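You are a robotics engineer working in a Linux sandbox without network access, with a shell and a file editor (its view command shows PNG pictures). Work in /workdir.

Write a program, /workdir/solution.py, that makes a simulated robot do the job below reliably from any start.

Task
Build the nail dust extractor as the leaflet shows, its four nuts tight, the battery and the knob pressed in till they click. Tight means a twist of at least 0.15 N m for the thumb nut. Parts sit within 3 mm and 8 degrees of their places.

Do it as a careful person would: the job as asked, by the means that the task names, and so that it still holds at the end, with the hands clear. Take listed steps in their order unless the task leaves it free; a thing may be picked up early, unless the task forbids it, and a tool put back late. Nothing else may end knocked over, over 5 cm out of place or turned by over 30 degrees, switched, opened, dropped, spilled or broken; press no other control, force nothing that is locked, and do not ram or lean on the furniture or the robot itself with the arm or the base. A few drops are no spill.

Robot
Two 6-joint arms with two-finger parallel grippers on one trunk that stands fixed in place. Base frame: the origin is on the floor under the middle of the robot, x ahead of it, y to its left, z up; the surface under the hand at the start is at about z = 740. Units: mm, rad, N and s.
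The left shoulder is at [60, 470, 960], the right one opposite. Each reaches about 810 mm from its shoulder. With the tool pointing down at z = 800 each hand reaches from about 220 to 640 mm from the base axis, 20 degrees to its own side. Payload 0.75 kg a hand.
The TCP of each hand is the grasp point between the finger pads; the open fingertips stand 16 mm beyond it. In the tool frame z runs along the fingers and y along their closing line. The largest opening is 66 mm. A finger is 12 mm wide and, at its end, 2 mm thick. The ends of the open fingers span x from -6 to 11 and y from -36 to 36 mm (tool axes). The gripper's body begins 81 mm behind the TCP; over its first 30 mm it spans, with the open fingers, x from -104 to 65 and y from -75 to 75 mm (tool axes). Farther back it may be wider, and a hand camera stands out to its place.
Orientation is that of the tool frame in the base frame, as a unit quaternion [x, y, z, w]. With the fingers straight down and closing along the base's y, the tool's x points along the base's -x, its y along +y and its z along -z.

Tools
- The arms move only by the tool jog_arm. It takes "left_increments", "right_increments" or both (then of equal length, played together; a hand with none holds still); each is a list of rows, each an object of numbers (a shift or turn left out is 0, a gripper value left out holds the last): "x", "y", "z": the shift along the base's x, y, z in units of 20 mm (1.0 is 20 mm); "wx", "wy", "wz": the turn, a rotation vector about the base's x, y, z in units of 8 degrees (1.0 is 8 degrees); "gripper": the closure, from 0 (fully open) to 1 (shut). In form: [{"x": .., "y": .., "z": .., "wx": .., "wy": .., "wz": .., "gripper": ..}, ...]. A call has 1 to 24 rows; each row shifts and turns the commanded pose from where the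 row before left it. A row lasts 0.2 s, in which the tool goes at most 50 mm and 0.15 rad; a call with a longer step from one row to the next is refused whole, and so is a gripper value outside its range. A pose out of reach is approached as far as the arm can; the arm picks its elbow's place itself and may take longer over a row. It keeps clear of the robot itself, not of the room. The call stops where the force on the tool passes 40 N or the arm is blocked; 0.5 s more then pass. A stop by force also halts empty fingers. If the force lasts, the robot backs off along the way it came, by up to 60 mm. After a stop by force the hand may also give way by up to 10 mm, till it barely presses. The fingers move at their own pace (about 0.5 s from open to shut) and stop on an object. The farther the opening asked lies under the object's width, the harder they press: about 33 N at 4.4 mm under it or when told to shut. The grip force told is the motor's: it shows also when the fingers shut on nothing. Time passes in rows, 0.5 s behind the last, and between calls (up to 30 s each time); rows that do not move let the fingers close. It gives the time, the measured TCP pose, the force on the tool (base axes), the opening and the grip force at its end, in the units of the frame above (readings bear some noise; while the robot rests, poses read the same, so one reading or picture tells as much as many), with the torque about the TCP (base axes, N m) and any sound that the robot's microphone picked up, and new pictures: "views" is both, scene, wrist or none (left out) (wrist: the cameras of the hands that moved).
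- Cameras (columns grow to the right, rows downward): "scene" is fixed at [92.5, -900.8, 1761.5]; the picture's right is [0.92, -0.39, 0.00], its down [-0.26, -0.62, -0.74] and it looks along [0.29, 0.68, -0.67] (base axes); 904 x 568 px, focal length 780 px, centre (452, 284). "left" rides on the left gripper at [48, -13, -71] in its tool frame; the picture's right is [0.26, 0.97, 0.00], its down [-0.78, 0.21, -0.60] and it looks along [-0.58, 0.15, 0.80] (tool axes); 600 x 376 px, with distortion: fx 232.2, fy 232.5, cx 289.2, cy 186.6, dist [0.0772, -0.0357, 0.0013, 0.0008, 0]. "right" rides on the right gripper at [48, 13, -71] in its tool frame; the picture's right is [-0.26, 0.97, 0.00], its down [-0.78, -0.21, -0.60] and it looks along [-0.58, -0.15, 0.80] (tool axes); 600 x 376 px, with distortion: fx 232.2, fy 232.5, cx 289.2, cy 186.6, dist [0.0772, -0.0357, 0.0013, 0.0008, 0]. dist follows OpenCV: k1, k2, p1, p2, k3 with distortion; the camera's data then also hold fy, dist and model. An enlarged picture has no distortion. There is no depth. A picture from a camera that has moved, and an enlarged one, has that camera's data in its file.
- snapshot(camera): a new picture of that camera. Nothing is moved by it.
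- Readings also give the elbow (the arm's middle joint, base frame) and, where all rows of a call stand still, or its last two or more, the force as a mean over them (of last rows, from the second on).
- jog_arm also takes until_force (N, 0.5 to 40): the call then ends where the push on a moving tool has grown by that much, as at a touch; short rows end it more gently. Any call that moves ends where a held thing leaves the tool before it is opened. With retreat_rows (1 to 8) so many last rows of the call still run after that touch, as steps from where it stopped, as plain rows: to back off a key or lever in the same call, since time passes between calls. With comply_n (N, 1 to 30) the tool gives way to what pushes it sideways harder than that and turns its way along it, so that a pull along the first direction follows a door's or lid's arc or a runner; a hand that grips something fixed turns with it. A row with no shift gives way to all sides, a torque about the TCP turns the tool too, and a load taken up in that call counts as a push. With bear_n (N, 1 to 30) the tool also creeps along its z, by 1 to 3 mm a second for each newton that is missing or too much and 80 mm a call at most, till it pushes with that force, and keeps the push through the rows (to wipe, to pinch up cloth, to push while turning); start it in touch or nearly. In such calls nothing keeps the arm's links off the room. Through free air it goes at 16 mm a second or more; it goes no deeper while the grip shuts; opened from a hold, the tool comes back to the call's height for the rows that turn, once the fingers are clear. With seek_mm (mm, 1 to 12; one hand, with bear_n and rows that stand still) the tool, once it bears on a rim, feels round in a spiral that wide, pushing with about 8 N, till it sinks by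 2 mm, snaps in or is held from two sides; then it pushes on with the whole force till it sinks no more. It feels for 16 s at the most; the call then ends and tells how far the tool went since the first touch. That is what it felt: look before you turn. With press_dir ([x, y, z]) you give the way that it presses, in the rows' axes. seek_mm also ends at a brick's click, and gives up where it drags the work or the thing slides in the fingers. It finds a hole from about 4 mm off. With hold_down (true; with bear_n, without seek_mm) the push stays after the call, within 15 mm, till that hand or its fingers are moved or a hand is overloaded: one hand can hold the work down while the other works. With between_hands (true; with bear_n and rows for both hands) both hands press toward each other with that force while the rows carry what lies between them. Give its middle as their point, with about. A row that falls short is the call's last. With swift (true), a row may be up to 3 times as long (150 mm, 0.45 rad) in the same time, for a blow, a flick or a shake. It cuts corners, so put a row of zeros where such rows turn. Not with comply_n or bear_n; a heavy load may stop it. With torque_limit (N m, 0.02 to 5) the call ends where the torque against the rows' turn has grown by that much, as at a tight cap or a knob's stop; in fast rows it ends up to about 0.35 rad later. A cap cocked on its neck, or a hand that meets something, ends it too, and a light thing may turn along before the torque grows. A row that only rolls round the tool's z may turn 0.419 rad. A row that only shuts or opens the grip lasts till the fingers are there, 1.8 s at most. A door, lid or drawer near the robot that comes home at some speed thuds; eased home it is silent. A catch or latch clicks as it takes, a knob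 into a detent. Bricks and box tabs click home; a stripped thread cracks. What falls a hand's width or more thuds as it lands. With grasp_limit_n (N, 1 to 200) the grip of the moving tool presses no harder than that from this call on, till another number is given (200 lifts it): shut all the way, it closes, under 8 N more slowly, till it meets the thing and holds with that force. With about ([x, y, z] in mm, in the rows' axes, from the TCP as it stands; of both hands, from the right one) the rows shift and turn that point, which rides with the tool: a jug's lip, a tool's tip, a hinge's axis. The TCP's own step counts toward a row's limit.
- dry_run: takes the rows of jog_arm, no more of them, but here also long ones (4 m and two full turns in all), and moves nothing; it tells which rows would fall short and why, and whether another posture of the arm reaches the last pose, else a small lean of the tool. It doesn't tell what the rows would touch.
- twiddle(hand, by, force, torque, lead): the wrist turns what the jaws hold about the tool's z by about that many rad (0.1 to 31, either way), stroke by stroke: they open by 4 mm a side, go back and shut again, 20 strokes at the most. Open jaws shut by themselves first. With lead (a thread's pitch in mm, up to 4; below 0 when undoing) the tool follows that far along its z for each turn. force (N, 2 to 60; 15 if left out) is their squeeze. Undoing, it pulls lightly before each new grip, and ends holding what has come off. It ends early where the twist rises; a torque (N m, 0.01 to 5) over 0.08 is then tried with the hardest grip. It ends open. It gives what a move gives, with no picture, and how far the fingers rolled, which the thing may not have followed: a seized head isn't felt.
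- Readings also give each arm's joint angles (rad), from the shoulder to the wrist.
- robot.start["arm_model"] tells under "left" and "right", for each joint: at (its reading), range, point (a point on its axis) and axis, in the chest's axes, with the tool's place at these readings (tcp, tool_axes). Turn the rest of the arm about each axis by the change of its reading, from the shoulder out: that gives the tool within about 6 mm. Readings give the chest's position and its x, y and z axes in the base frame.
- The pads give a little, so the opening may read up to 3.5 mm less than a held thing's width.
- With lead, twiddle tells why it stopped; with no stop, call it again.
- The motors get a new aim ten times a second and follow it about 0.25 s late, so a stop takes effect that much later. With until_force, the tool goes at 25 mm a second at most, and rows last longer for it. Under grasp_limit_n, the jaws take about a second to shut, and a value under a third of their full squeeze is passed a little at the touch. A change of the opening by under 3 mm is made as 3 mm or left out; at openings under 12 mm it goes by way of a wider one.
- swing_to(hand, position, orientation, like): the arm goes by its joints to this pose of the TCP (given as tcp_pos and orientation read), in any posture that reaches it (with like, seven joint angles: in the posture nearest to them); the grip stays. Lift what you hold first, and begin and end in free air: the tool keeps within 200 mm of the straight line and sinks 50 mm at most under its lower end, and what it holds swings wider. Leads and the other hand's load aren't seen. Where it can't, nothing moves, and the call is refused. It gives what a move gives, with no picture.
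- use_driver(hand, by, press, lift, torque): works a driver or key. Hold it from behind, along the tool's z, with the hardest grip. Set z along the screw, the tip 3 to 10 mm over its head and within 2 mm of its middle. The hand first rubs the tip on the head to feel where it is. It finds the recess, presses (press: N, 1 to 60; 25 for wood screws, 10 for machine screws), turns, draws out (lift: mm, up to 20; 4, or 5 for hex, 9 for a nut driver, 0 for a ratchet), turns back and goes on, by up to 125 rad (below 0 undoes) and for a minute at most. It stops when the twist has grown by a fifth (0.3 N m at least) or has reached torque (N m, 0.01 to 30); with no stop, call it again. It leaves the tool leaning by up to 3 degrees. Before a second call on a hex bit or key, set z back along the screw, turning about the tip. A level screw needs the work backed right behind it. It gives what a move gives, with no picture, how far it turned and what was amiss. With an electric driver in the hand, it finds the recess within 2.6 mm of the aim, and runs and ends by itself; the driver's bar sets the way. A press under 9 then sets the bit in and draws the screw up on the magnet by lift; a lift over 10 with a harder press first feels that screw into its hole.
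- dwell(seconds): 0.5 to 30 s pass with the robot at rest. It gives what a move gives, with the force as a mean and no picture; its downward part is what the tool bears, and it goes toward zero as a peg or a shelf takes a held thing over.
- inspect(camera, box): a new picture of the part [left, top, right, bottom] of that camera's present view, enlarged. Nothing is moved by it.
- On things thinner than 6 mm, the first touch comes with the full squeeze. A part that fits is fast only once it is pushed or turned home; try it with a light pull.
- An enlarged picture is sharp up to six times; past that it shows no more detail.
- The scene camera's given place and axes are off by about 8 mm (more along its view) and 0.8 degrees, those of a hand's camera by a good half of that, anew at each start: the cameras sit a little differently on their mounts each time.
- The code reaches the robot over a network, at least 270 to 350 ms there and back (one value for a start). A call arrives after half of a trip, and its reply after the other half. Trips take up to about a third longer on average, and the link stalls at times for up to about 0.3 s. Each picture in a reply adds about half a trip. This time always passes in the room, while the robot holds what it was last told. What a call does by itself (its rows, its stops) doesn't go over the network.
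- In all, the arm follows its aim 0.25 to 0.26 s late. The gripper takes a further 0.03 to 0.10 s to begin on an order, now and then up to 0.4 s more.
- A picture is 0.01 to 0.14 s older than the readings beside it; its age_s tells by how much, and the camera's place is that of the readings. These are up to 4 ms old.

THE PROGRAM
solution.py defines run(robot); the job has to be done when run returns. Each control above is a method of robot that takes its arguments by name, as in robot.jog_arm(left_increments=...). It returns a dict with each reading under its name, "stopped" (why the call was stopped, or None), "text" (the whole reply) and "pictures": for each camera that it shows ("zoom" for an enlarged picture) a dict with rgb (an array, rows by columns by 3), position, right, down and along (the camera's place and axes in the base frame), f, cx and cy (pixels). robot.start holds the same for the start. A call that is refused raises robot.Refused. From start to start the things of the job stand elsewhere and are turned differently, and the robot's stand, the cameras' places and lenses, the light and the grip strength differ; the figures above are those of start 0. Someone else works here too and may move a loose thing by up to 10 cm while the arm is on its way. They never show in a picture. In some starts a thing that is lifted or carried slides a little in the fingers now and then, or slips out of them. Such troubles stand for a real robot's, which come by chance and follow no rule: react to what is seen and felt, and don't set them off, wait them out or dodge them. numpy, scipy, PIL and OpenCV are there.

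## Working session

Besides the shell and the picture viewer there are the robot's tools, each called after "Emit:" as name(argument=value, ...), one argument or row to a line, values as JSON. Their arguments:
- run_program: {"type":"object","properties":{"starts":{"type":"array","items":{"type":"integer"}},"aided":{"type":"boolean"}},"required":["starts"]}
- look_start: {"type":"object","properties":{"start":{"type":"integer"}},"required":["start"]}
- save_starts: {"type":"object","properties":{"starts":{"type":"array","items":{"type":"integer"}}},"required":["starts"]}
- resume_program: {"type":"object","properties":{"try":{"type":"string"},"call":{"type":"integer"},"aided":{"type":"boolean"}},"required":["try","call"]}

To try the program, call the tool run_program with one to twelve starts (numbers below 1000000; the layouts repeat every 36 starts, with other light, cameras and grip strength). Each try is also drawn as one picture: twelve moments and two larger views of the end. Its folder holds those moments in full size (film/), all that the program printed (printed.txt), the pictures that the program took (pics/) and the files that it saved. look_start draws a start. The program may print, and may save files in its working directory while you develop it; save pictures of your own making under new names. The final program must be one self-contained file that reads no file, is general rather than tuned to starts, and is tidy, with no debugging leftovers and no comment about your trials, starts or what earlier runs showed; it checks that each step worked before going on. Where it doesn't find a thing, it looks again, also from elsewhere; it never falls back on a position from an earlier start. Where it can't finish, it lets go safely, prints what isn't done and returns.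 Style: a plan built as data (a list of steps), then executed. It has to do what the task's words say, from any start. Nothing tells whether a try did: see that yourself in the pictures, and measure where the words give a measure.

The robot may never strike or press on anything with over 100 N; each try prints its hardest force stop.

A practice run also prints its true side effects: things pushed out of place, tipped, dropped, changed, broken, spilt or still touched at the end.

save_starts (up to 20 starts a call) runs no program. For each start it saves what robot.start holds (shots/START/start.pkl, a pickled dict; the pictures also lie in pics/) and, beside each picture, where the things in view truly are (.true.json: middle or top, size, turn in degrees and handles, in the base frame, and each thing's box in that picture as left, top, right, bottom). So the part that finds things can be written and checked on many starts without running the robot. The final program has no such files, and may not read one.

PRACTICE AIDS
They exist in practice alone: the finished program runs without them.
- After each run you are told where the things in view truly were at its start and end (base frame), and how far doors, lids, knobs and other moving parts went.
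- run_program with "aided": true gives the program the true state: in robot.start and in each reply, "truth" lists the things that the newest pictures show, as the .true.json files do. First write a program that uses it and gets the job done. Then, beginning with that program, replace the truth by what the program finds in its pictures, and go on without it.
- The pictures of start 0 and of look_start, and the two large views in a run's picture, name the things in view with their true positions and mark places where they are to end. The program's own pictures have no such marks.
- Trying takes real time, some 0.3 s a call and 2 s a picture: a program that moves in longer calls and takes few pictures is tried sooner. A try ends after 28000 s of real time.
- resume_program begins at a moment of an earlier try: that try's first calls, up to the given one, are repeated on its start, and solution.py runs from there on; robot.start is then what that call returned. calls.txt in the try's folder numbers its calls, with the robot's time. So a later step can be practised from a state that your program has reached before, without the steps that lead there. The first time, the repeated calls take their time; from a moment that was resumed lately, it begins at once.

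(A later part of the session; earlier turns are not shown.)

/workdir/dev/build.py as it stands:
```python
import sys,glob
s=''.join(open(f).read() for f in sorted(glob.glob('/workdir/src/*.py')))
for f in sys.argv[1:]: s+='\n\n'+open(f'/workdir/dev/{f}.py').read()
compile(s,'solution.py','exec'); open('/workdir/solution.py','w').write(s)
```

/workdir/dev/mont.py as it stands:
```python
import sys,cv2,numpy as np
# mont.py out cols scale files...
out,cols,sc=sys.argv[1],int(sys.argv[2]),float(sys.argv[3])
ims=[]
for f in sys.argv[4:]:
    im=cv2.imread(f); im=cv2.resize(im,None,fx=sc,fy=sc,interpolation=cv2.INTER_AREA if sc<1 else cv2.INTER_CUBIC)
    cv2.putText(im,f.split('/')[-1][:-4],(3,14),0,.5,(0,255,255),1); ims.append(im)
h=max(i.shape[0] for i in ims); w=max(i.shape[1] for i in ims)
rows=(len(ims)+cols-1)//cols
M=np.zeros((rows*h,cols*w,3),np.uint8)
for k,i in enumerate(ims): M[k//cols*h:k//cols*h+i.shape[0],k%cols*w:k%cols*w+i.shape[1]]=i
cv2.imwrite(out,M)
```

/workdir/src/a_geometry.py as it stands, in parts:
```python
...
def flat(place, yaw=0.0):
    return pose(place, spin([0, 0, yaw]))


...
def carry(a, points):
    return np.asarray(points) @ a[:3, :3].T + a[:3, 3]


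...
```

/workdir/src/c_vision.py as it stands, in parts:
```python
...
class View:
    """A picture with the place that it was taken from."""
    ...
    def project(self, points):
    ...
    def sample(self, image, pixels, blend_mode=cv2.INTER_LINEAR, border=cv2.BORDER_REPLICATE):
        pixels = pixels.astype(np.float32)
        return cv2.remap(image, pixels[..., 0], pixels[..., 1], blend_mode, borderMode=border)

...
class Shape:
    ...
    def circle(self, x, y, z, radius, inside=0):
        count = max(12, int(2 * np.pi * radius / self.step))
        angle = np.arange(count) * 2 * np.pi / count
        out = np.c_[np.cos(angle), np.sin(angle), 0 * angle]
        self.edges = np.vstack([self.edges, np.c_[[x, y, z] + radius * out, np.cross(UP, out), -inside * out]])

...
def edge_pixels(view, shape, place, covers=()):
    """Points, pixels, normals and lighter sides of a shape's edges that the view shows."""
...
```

View /workdir/out/m1.png

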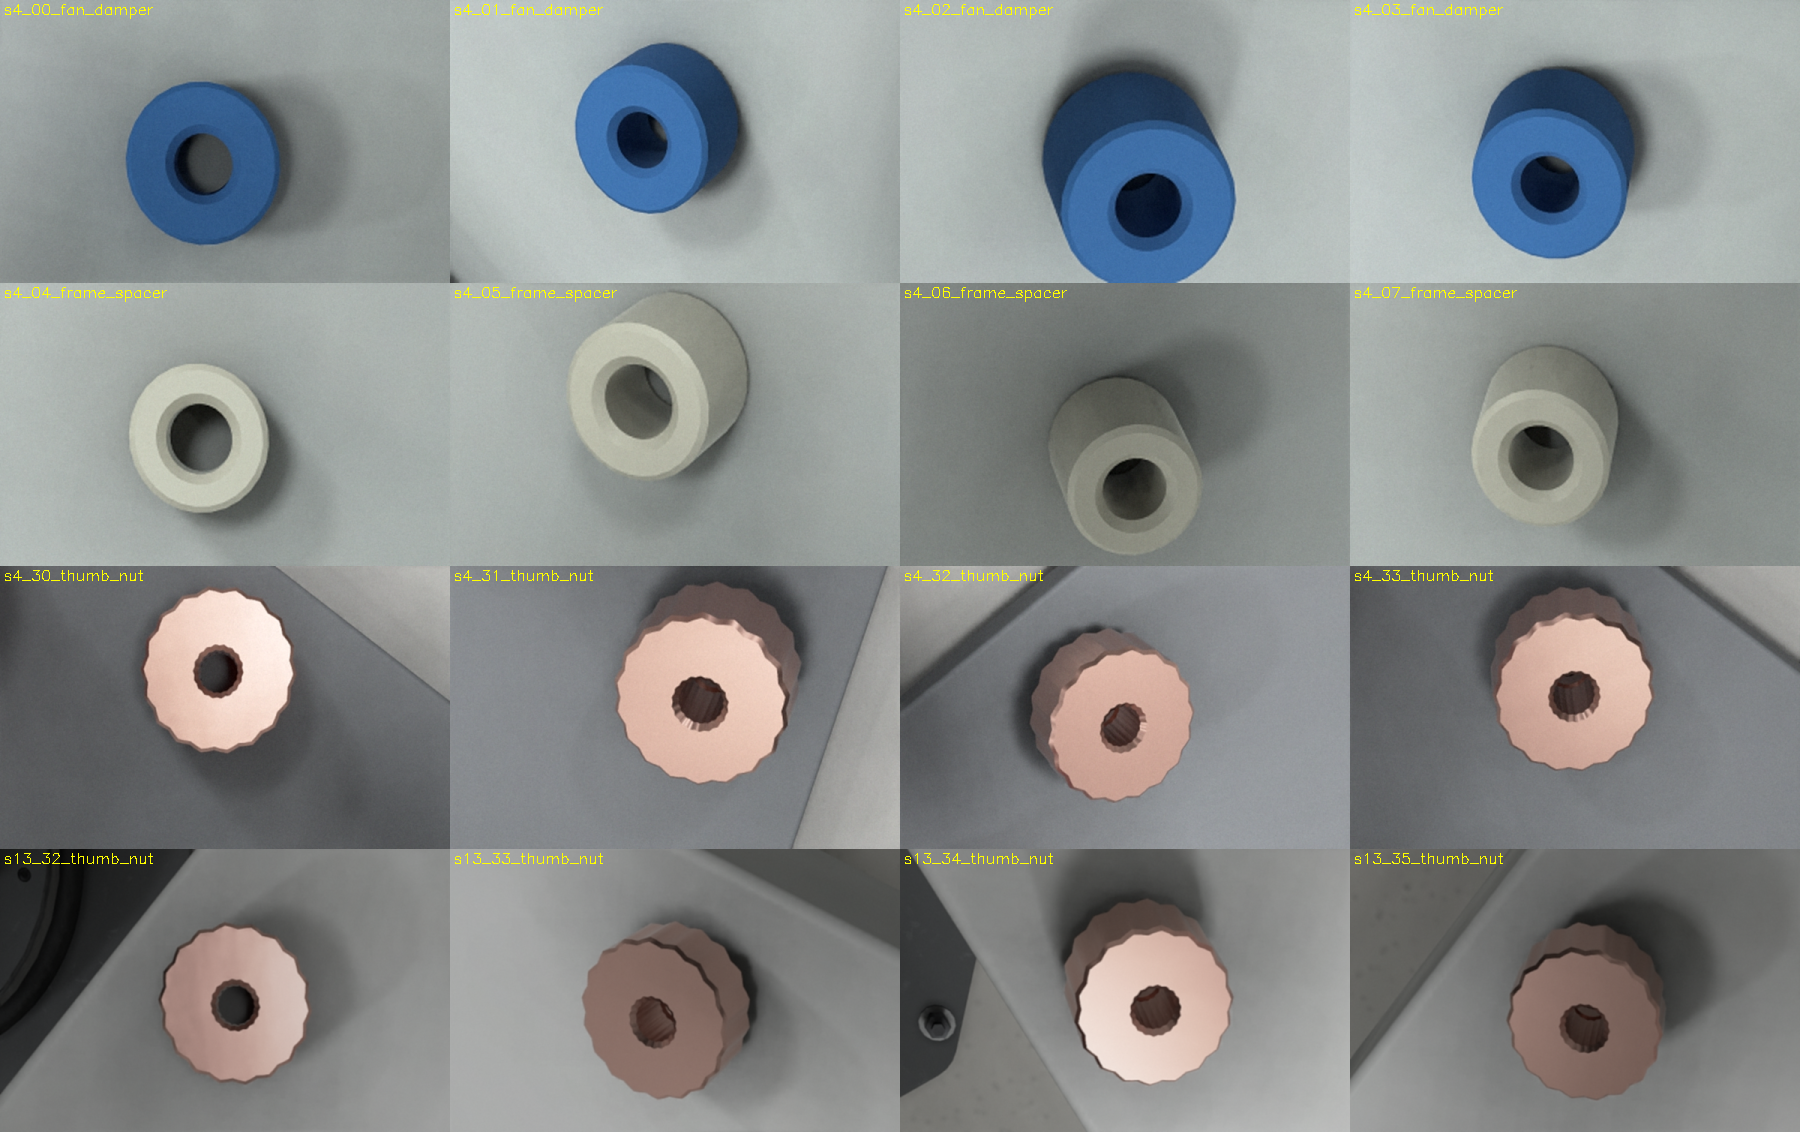

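View /workdir/out/m2.png

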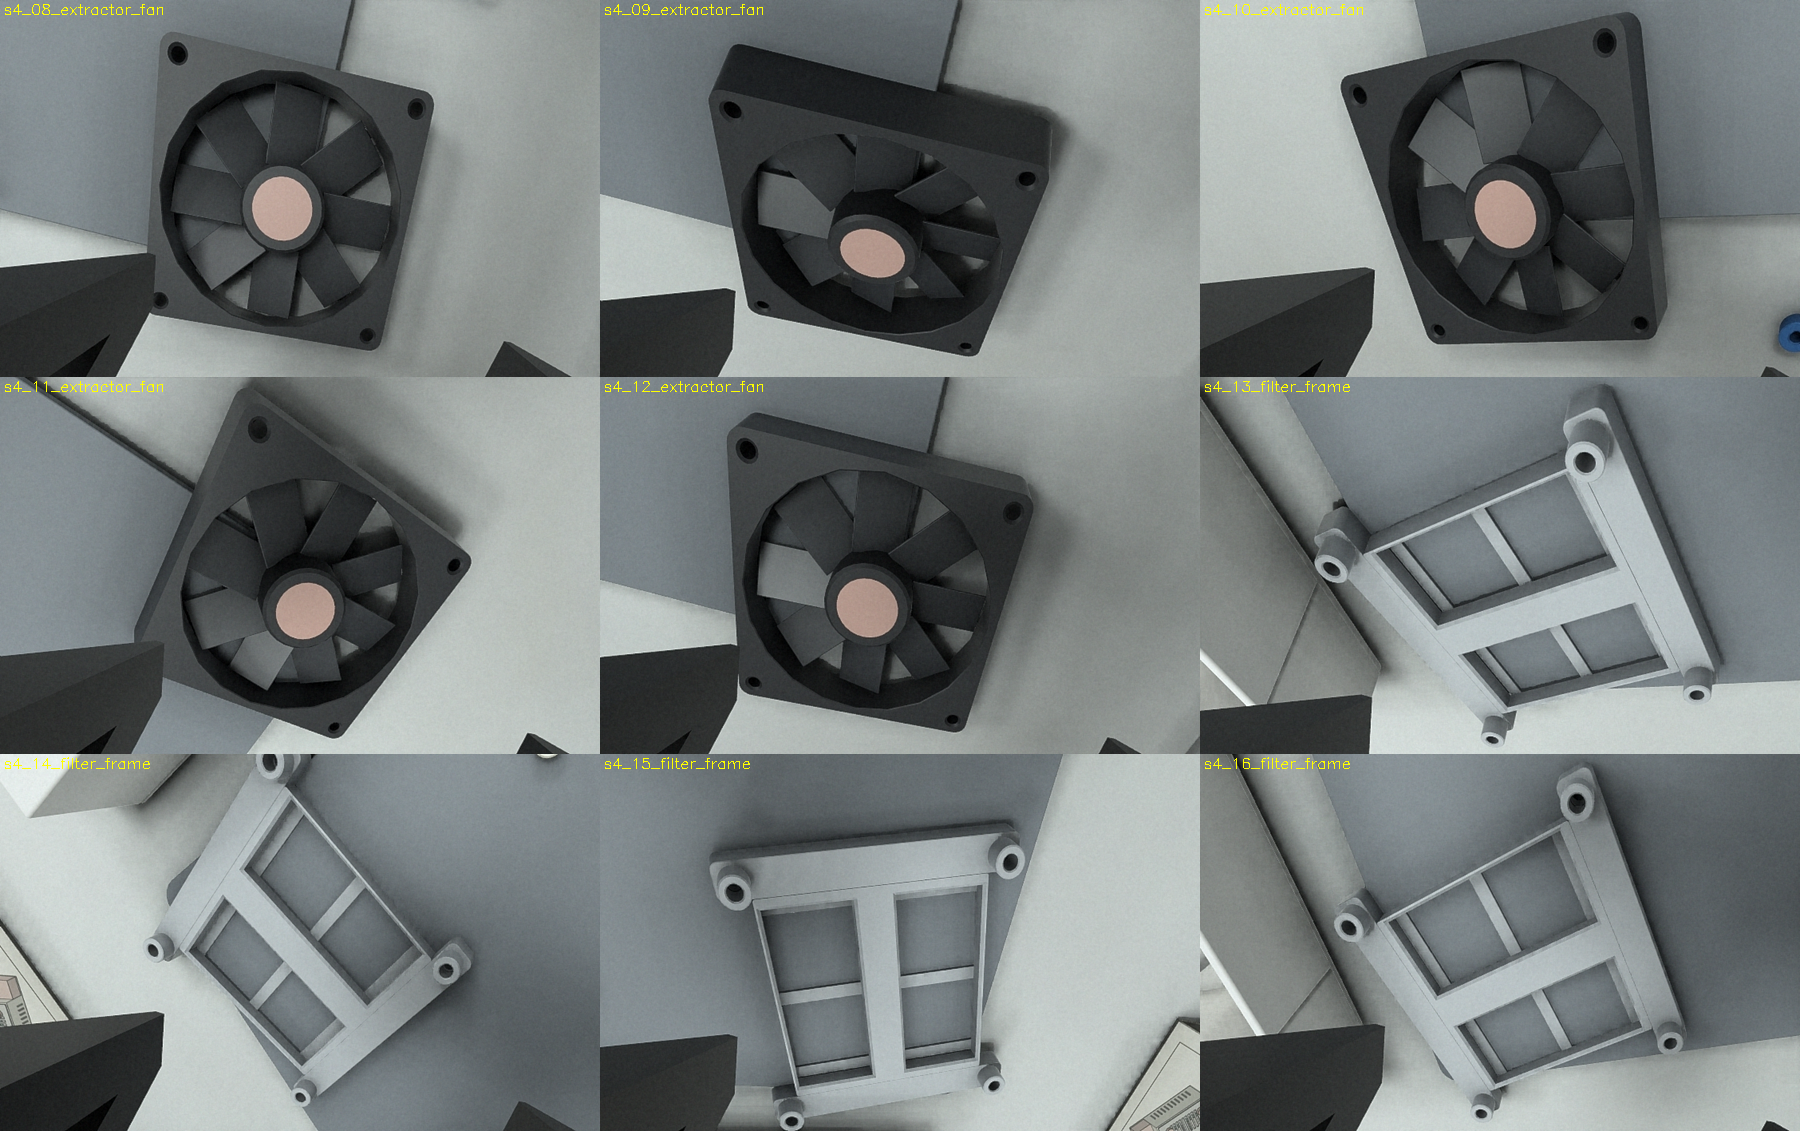

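View /workdir/out/m3.png

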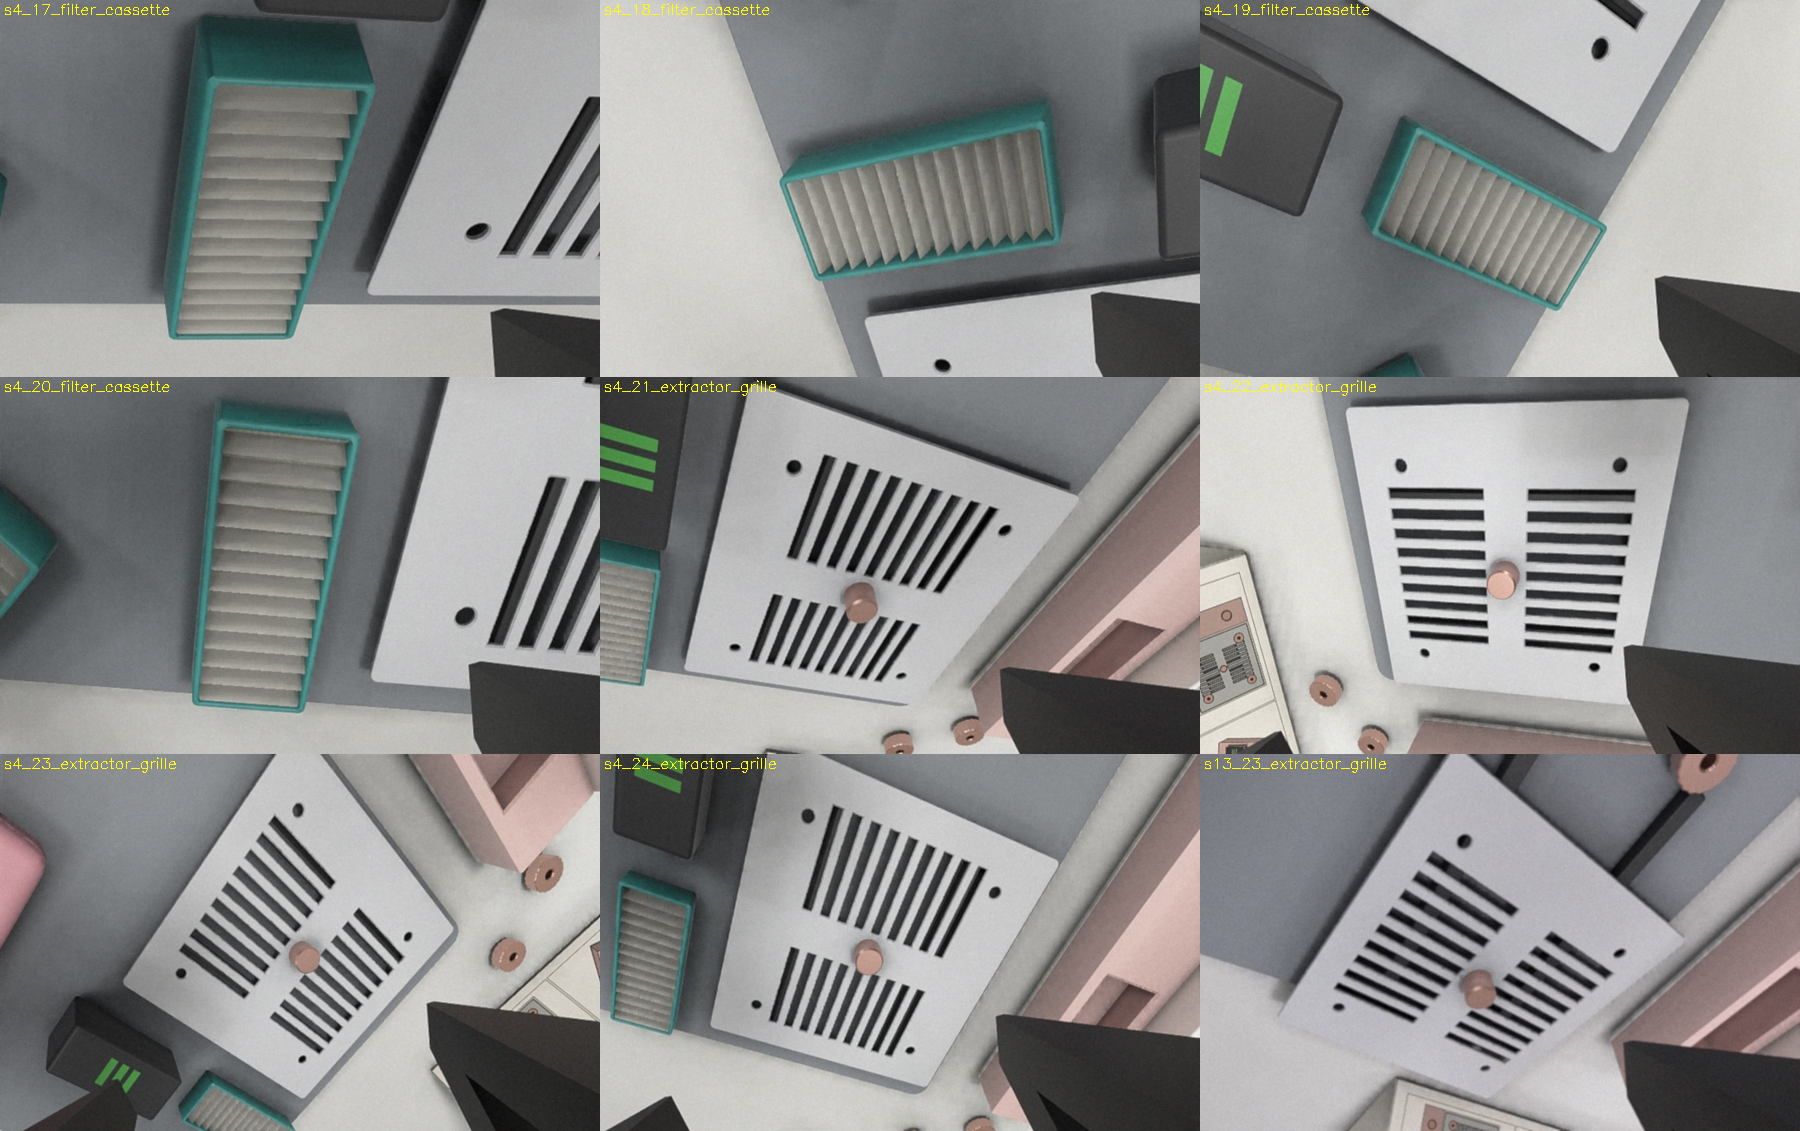

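```bash
cd /workdir/out/close; python3 ../../dev/mont.py ../m1.png 3 1 s4_2[5-7]* s4_3[4-6]* s13_3[6-8]*; python3 ../../dev/mont.py ../m2.png 3 1 s4_4[0-9]* s13_4[12]*
```

```text
(no output)
```

View /workdir/out/m1.png

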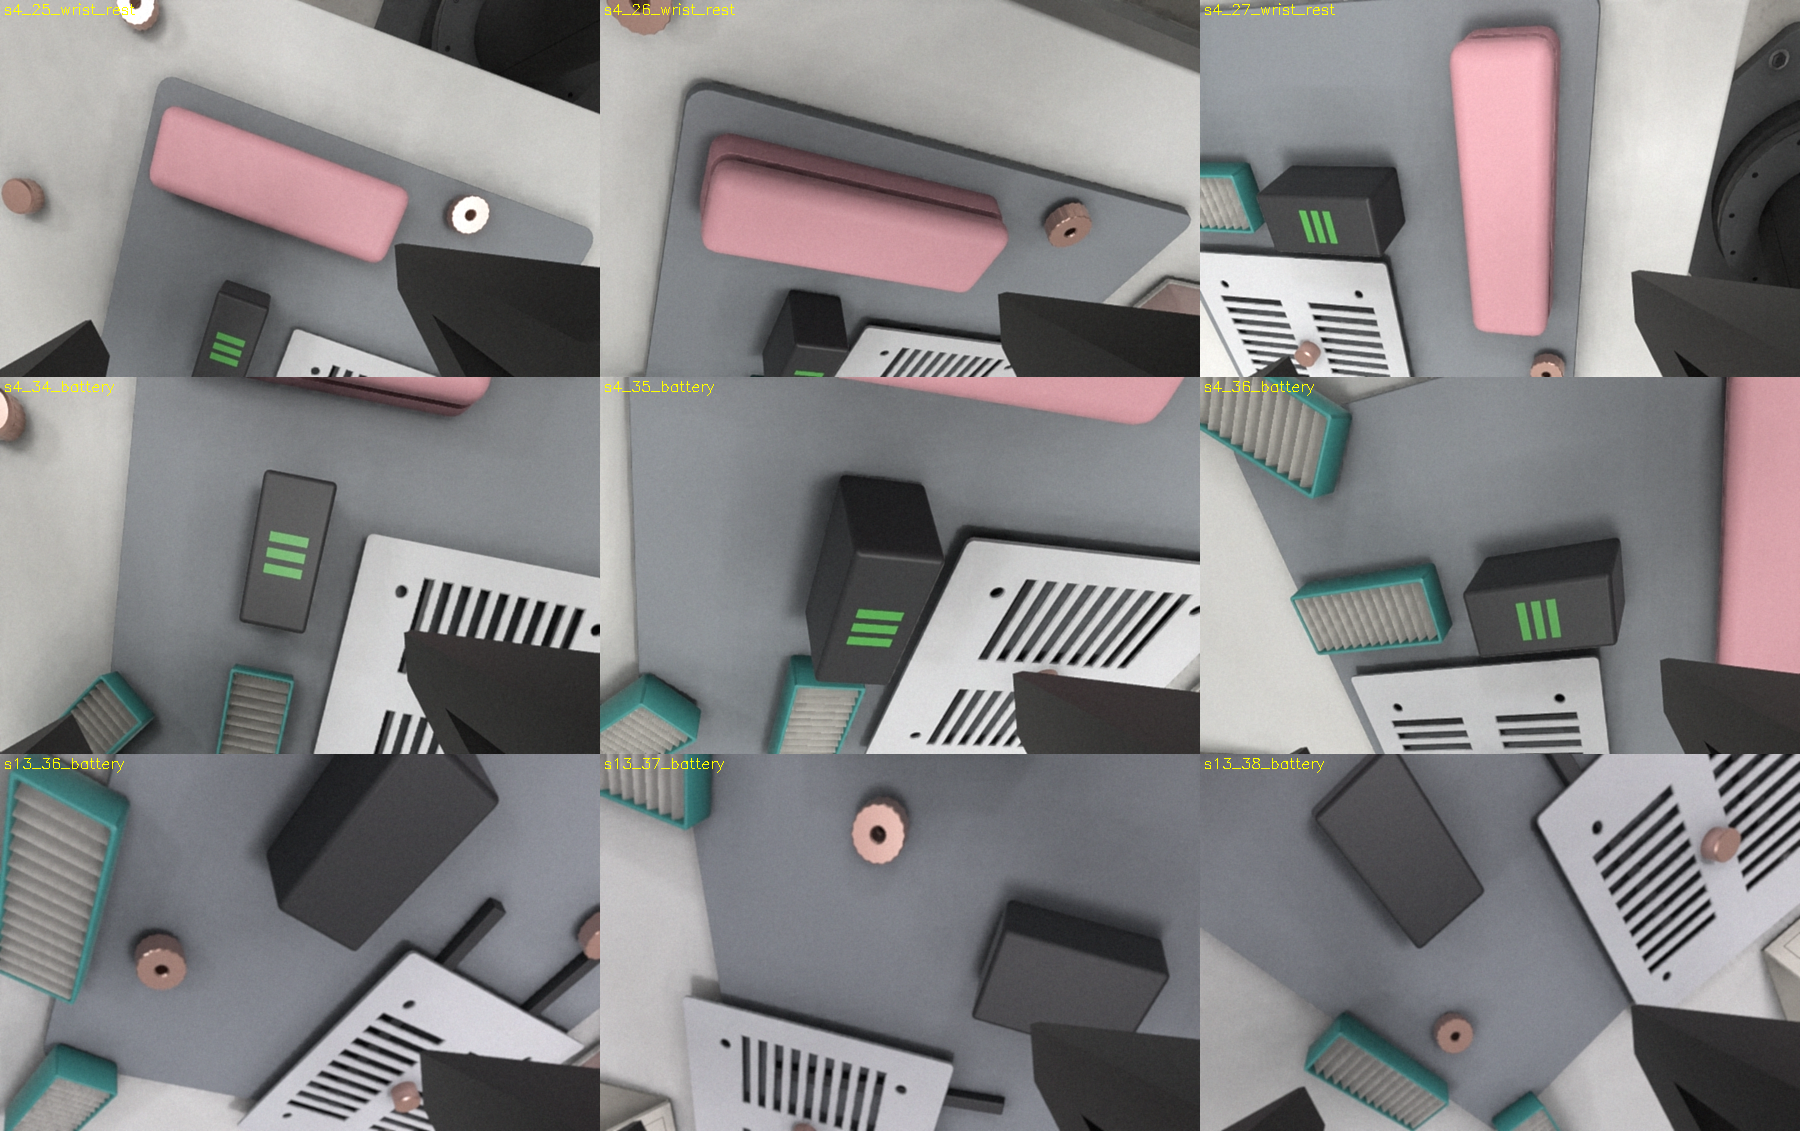

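View /workdir/out/m2.png

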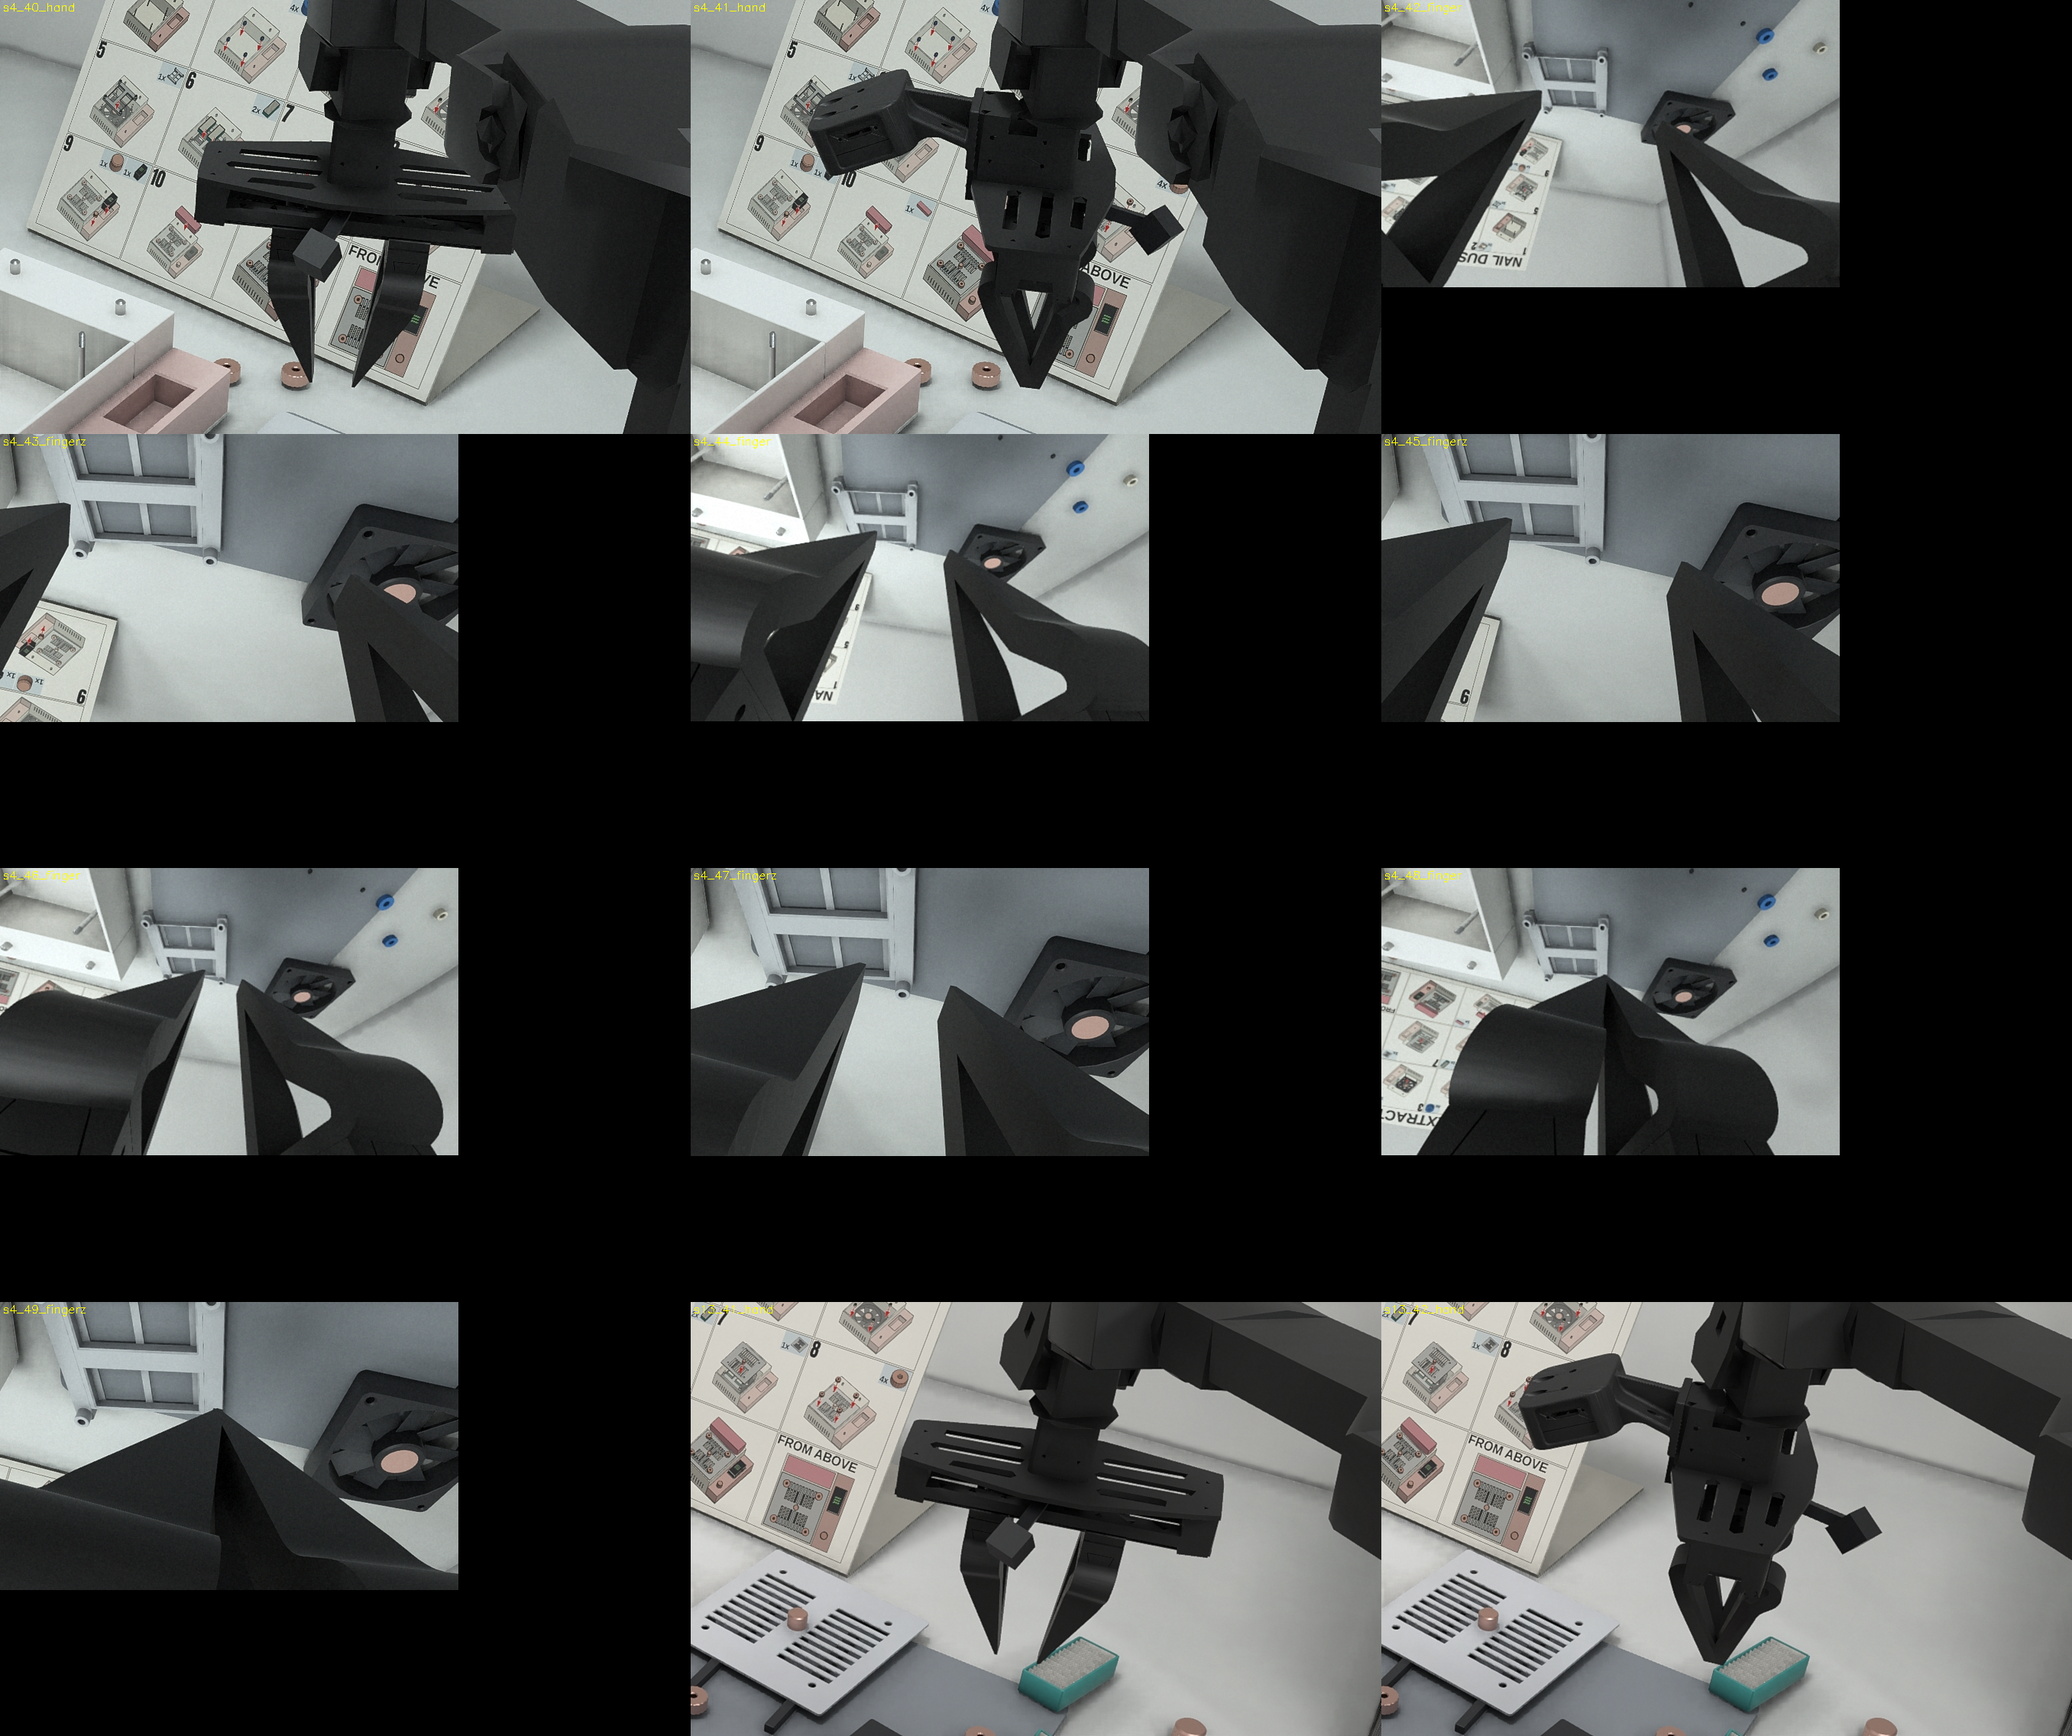

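```bash
cd /workdir; cat > dev/ld.py <<'E'
import pickle,cv2,numpy as np,sys,glob
for f in sorted(glob.glob('/workdir/src/*.py')): exec(open(f).read())
sys.path.insert(0,'/workdir/dev')
from plot import grid as tile, plot
np.set_printoptions(suppress=True,precision=2,linewidth=200)
def toview(d):
    p=dict(rgb=d['rgb'],f=d['f'][0],fy=d['f'][1],cx=d['c'][0]+.5,cy=d['c'][1]+.5)
    if d['lens'] is not None: p['dist']=d['lens']
    return View(p,d['pose'])
def rect(v,P,hx,hy,s=4,step=10,gamma=1):
    x,y=np.meshgrid(np.arange(-hx,hx,1/s),np.arange(hy,-hy,-1/s))
    u=v.project(carry(P,np.stack([x,y,0*x],-1)))
    im=v.sample(v.rgb,u,cv2.INTER_CUBIC,cv2.BORDER_CONSTANT)[...,::-1].copy()
    im=(255*(im/255.)**gamma).astype(np.uint8)
    for a in range(-int(hx//step)*step,int(hx)+1,step):
        for b in range(-int(hy//step)*step,int(hy)+1,step):
            cv2.circle(im,(int((a+hx)*s),int((hy-b)*s)),1 if a or b else 3,(0,0,255),-1)
    return im
def draw(v,shape,P,k=1,gamma=1):
    im=cv2.resize(v.rgb[...,::-1],None,fx=k,fy=k,interpolation=cv2.INTER_CUBIC)
    im=(255*(im/255.)**gamma).astype(np.uint8)
    pts,u,n,l=edge_pixels(v,shape,P)
    for p in u: cv2.circle(im,(int((p[0]+.5)*k*16-8),int((p[1]+.5)*k*16-8)),14,(0,0,255),-1,cv2.LINE_AA,4)
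    return im
def load(st): 
    truth,state,OUT=pickle.load(open(f'/workdir/runs/008_start{st}/close.pkl','rb'))
    return truth,state,OUT
E
cat > dev/m1.py <<'E'
exec(open('/workdir/dev/ld.py').read())
truth,state,OUT=load(4)
for t in truth: print(t)
E
python3 dev/m1.py | cut -c1-300
```

```text
{'name': 'extractor housing', 'centre': [460.0, 50.0, 784.0], 'size': [216.0, 214.0, 89.0], 'yaw': -90.0, 'tilt': 0, 'foot_top_z': [740.0, 829.0]}
{'name': 'fan damper', 'centre': [278.0, 324.0, 745.0], 'size': [15.0, 14.0, 10.0], 'yaw': 105.0, 'tilt': 0, 'foot_top_z': [740.0, 750.0]}
{'name': 'frame spacer', 'centre': [379.0, 558.0, 745.0], 'size': [12.0, 11.0, 10.0], 'yaw': -104.0, 'tilt': 0, 'foot_top_z': [740.0, 750.0]}
{'name': 'fan damper', 'centre': [387.0, 473.0, 753.0], 'size': [15.0, 14.0, 10.0], 'yaw': 12.0, 'tilt': 0, 'foot_top_z': [748.0, 758.0]}
{'name': 'frame spacer', 'centre': [401.0, 234.0, 753.0], 'size': [12.0, 11.0, 10.0], 'yaw': 34.0, 'tilt': 0, 'foot_top_z': [748.0, 758.0]}
{'name': 'fan damper', 'centre': [339.0, 212.0, 753.0], 'size': [15.0, 14.0, 10.0], 'yaw': -75.0, 'tilt': 0, 'foot_top_z': [748.0, 758.0]}
{'name': 'frame spacer', 'centre': [288.0, 50.0, 745.0], 'size': [12.0, 11.0, 10.0], 'yaw': 113.0, 'tilt': 0, 'foot_top_z': [740.0, 750.0]}
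{'name': 'fan damper', 'centre': [428.0, 534.0, 745.0], 'size': [15.0, 14.0, 10.0], 'yaw': 95.0, 'tilt': 0, 'foot_top_z': [740.0, 750.0]}
{'name': 'frame spacer', 'centre': [281.0, 169.0, 745.0], 'size': [12.0, 11.0, 10.0], 'yaw': 21.0, 'tilt': 0, 'foot_top_z': [740.0, 750.0]}
{'name': 'extractor fan', 'centre': [550.0, 469.0, 760.0], 'size': [120.0, 120.0, 25.0], 'yaw': -176.0, 'tilt': 0, 'foot_top_z': [748.0, 773.0]}
{'name': 'filter frame', 'centre': [528.0, 250.0, 759.0], 'size': [120.0, 120.0, 23.0], 'yaw': 15.0, 'tilt': 0, 'foot_top_z': [748.0, 771.0]}
{'name': 'filter cassette', 'centre': [546.0, -289.0, 758.0], 'size': [36.0, 82.0, 20.0], 'yaw': -90.0, 'tilt': 0, 'foot_top_z': [748.0, 768.0]}
{'name': 'filter cassette', 'centre': [566.0, -388.0, 757.0], 'size': [36.0, 82.0, 20.0], 'yaw': 52.0, 'tilt': 10, 'foot_top_z': [740.0, 773.0]}
{'name': 'extractor grille', 'centre': [502.0, -173.0, 763.0], 'size': [154.0, 154.0, 15.0], 'yaw': -90.0, 'tilt': 0, 'foot_top_z': [756.0, 771.0]}
{'name': 'wrist rest', 'centre': [344.0, -291.0, 763.0], 'size': [152.0, 46.0, 30.0], 'yaw': -90.0, 'tilt': 0, 'foot_top_z': [748.0, 778.0]}
{'name': 'thumb nut', 'centre': [322.0, -175.0, 755.0], 'size': [22.0, 21.0, 14.0], 'yaw': 113.0, 'tilt': 0, 'foot_top_z': [748.0, 762.0]}
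```

```bash
cd /workdir; cat > dev/m1.py <<'E'
exec(open('/workdir/dev/ld.py').read())
truth,state,OUT=load(4)
T={}
for t in truth: T.setdefault(t['name'],t)
def P(n,z): t=T[n]; return flat([*t['centre'][:2],z],np.radians(t['yaw']))
ims=[rect(toview(OUT[i][2]),P('extractor fan',773),70,70,4,gamma=.5) for i in (8,12)]
ims+=[rect(toview(OUT[i][2]),P('extractor grille',759),85,85,3.3) for i in (22,)]
ims+=[rect(toview(OUT[i][2]),P('filter frame',z),70,70,4) for i,z in ((15,771),(15,758),(14,758))]
tile(ims,3,'out/m1.png')
E
python3 dev/m1.py | cut -c1-300
```

```text
(no output)
```

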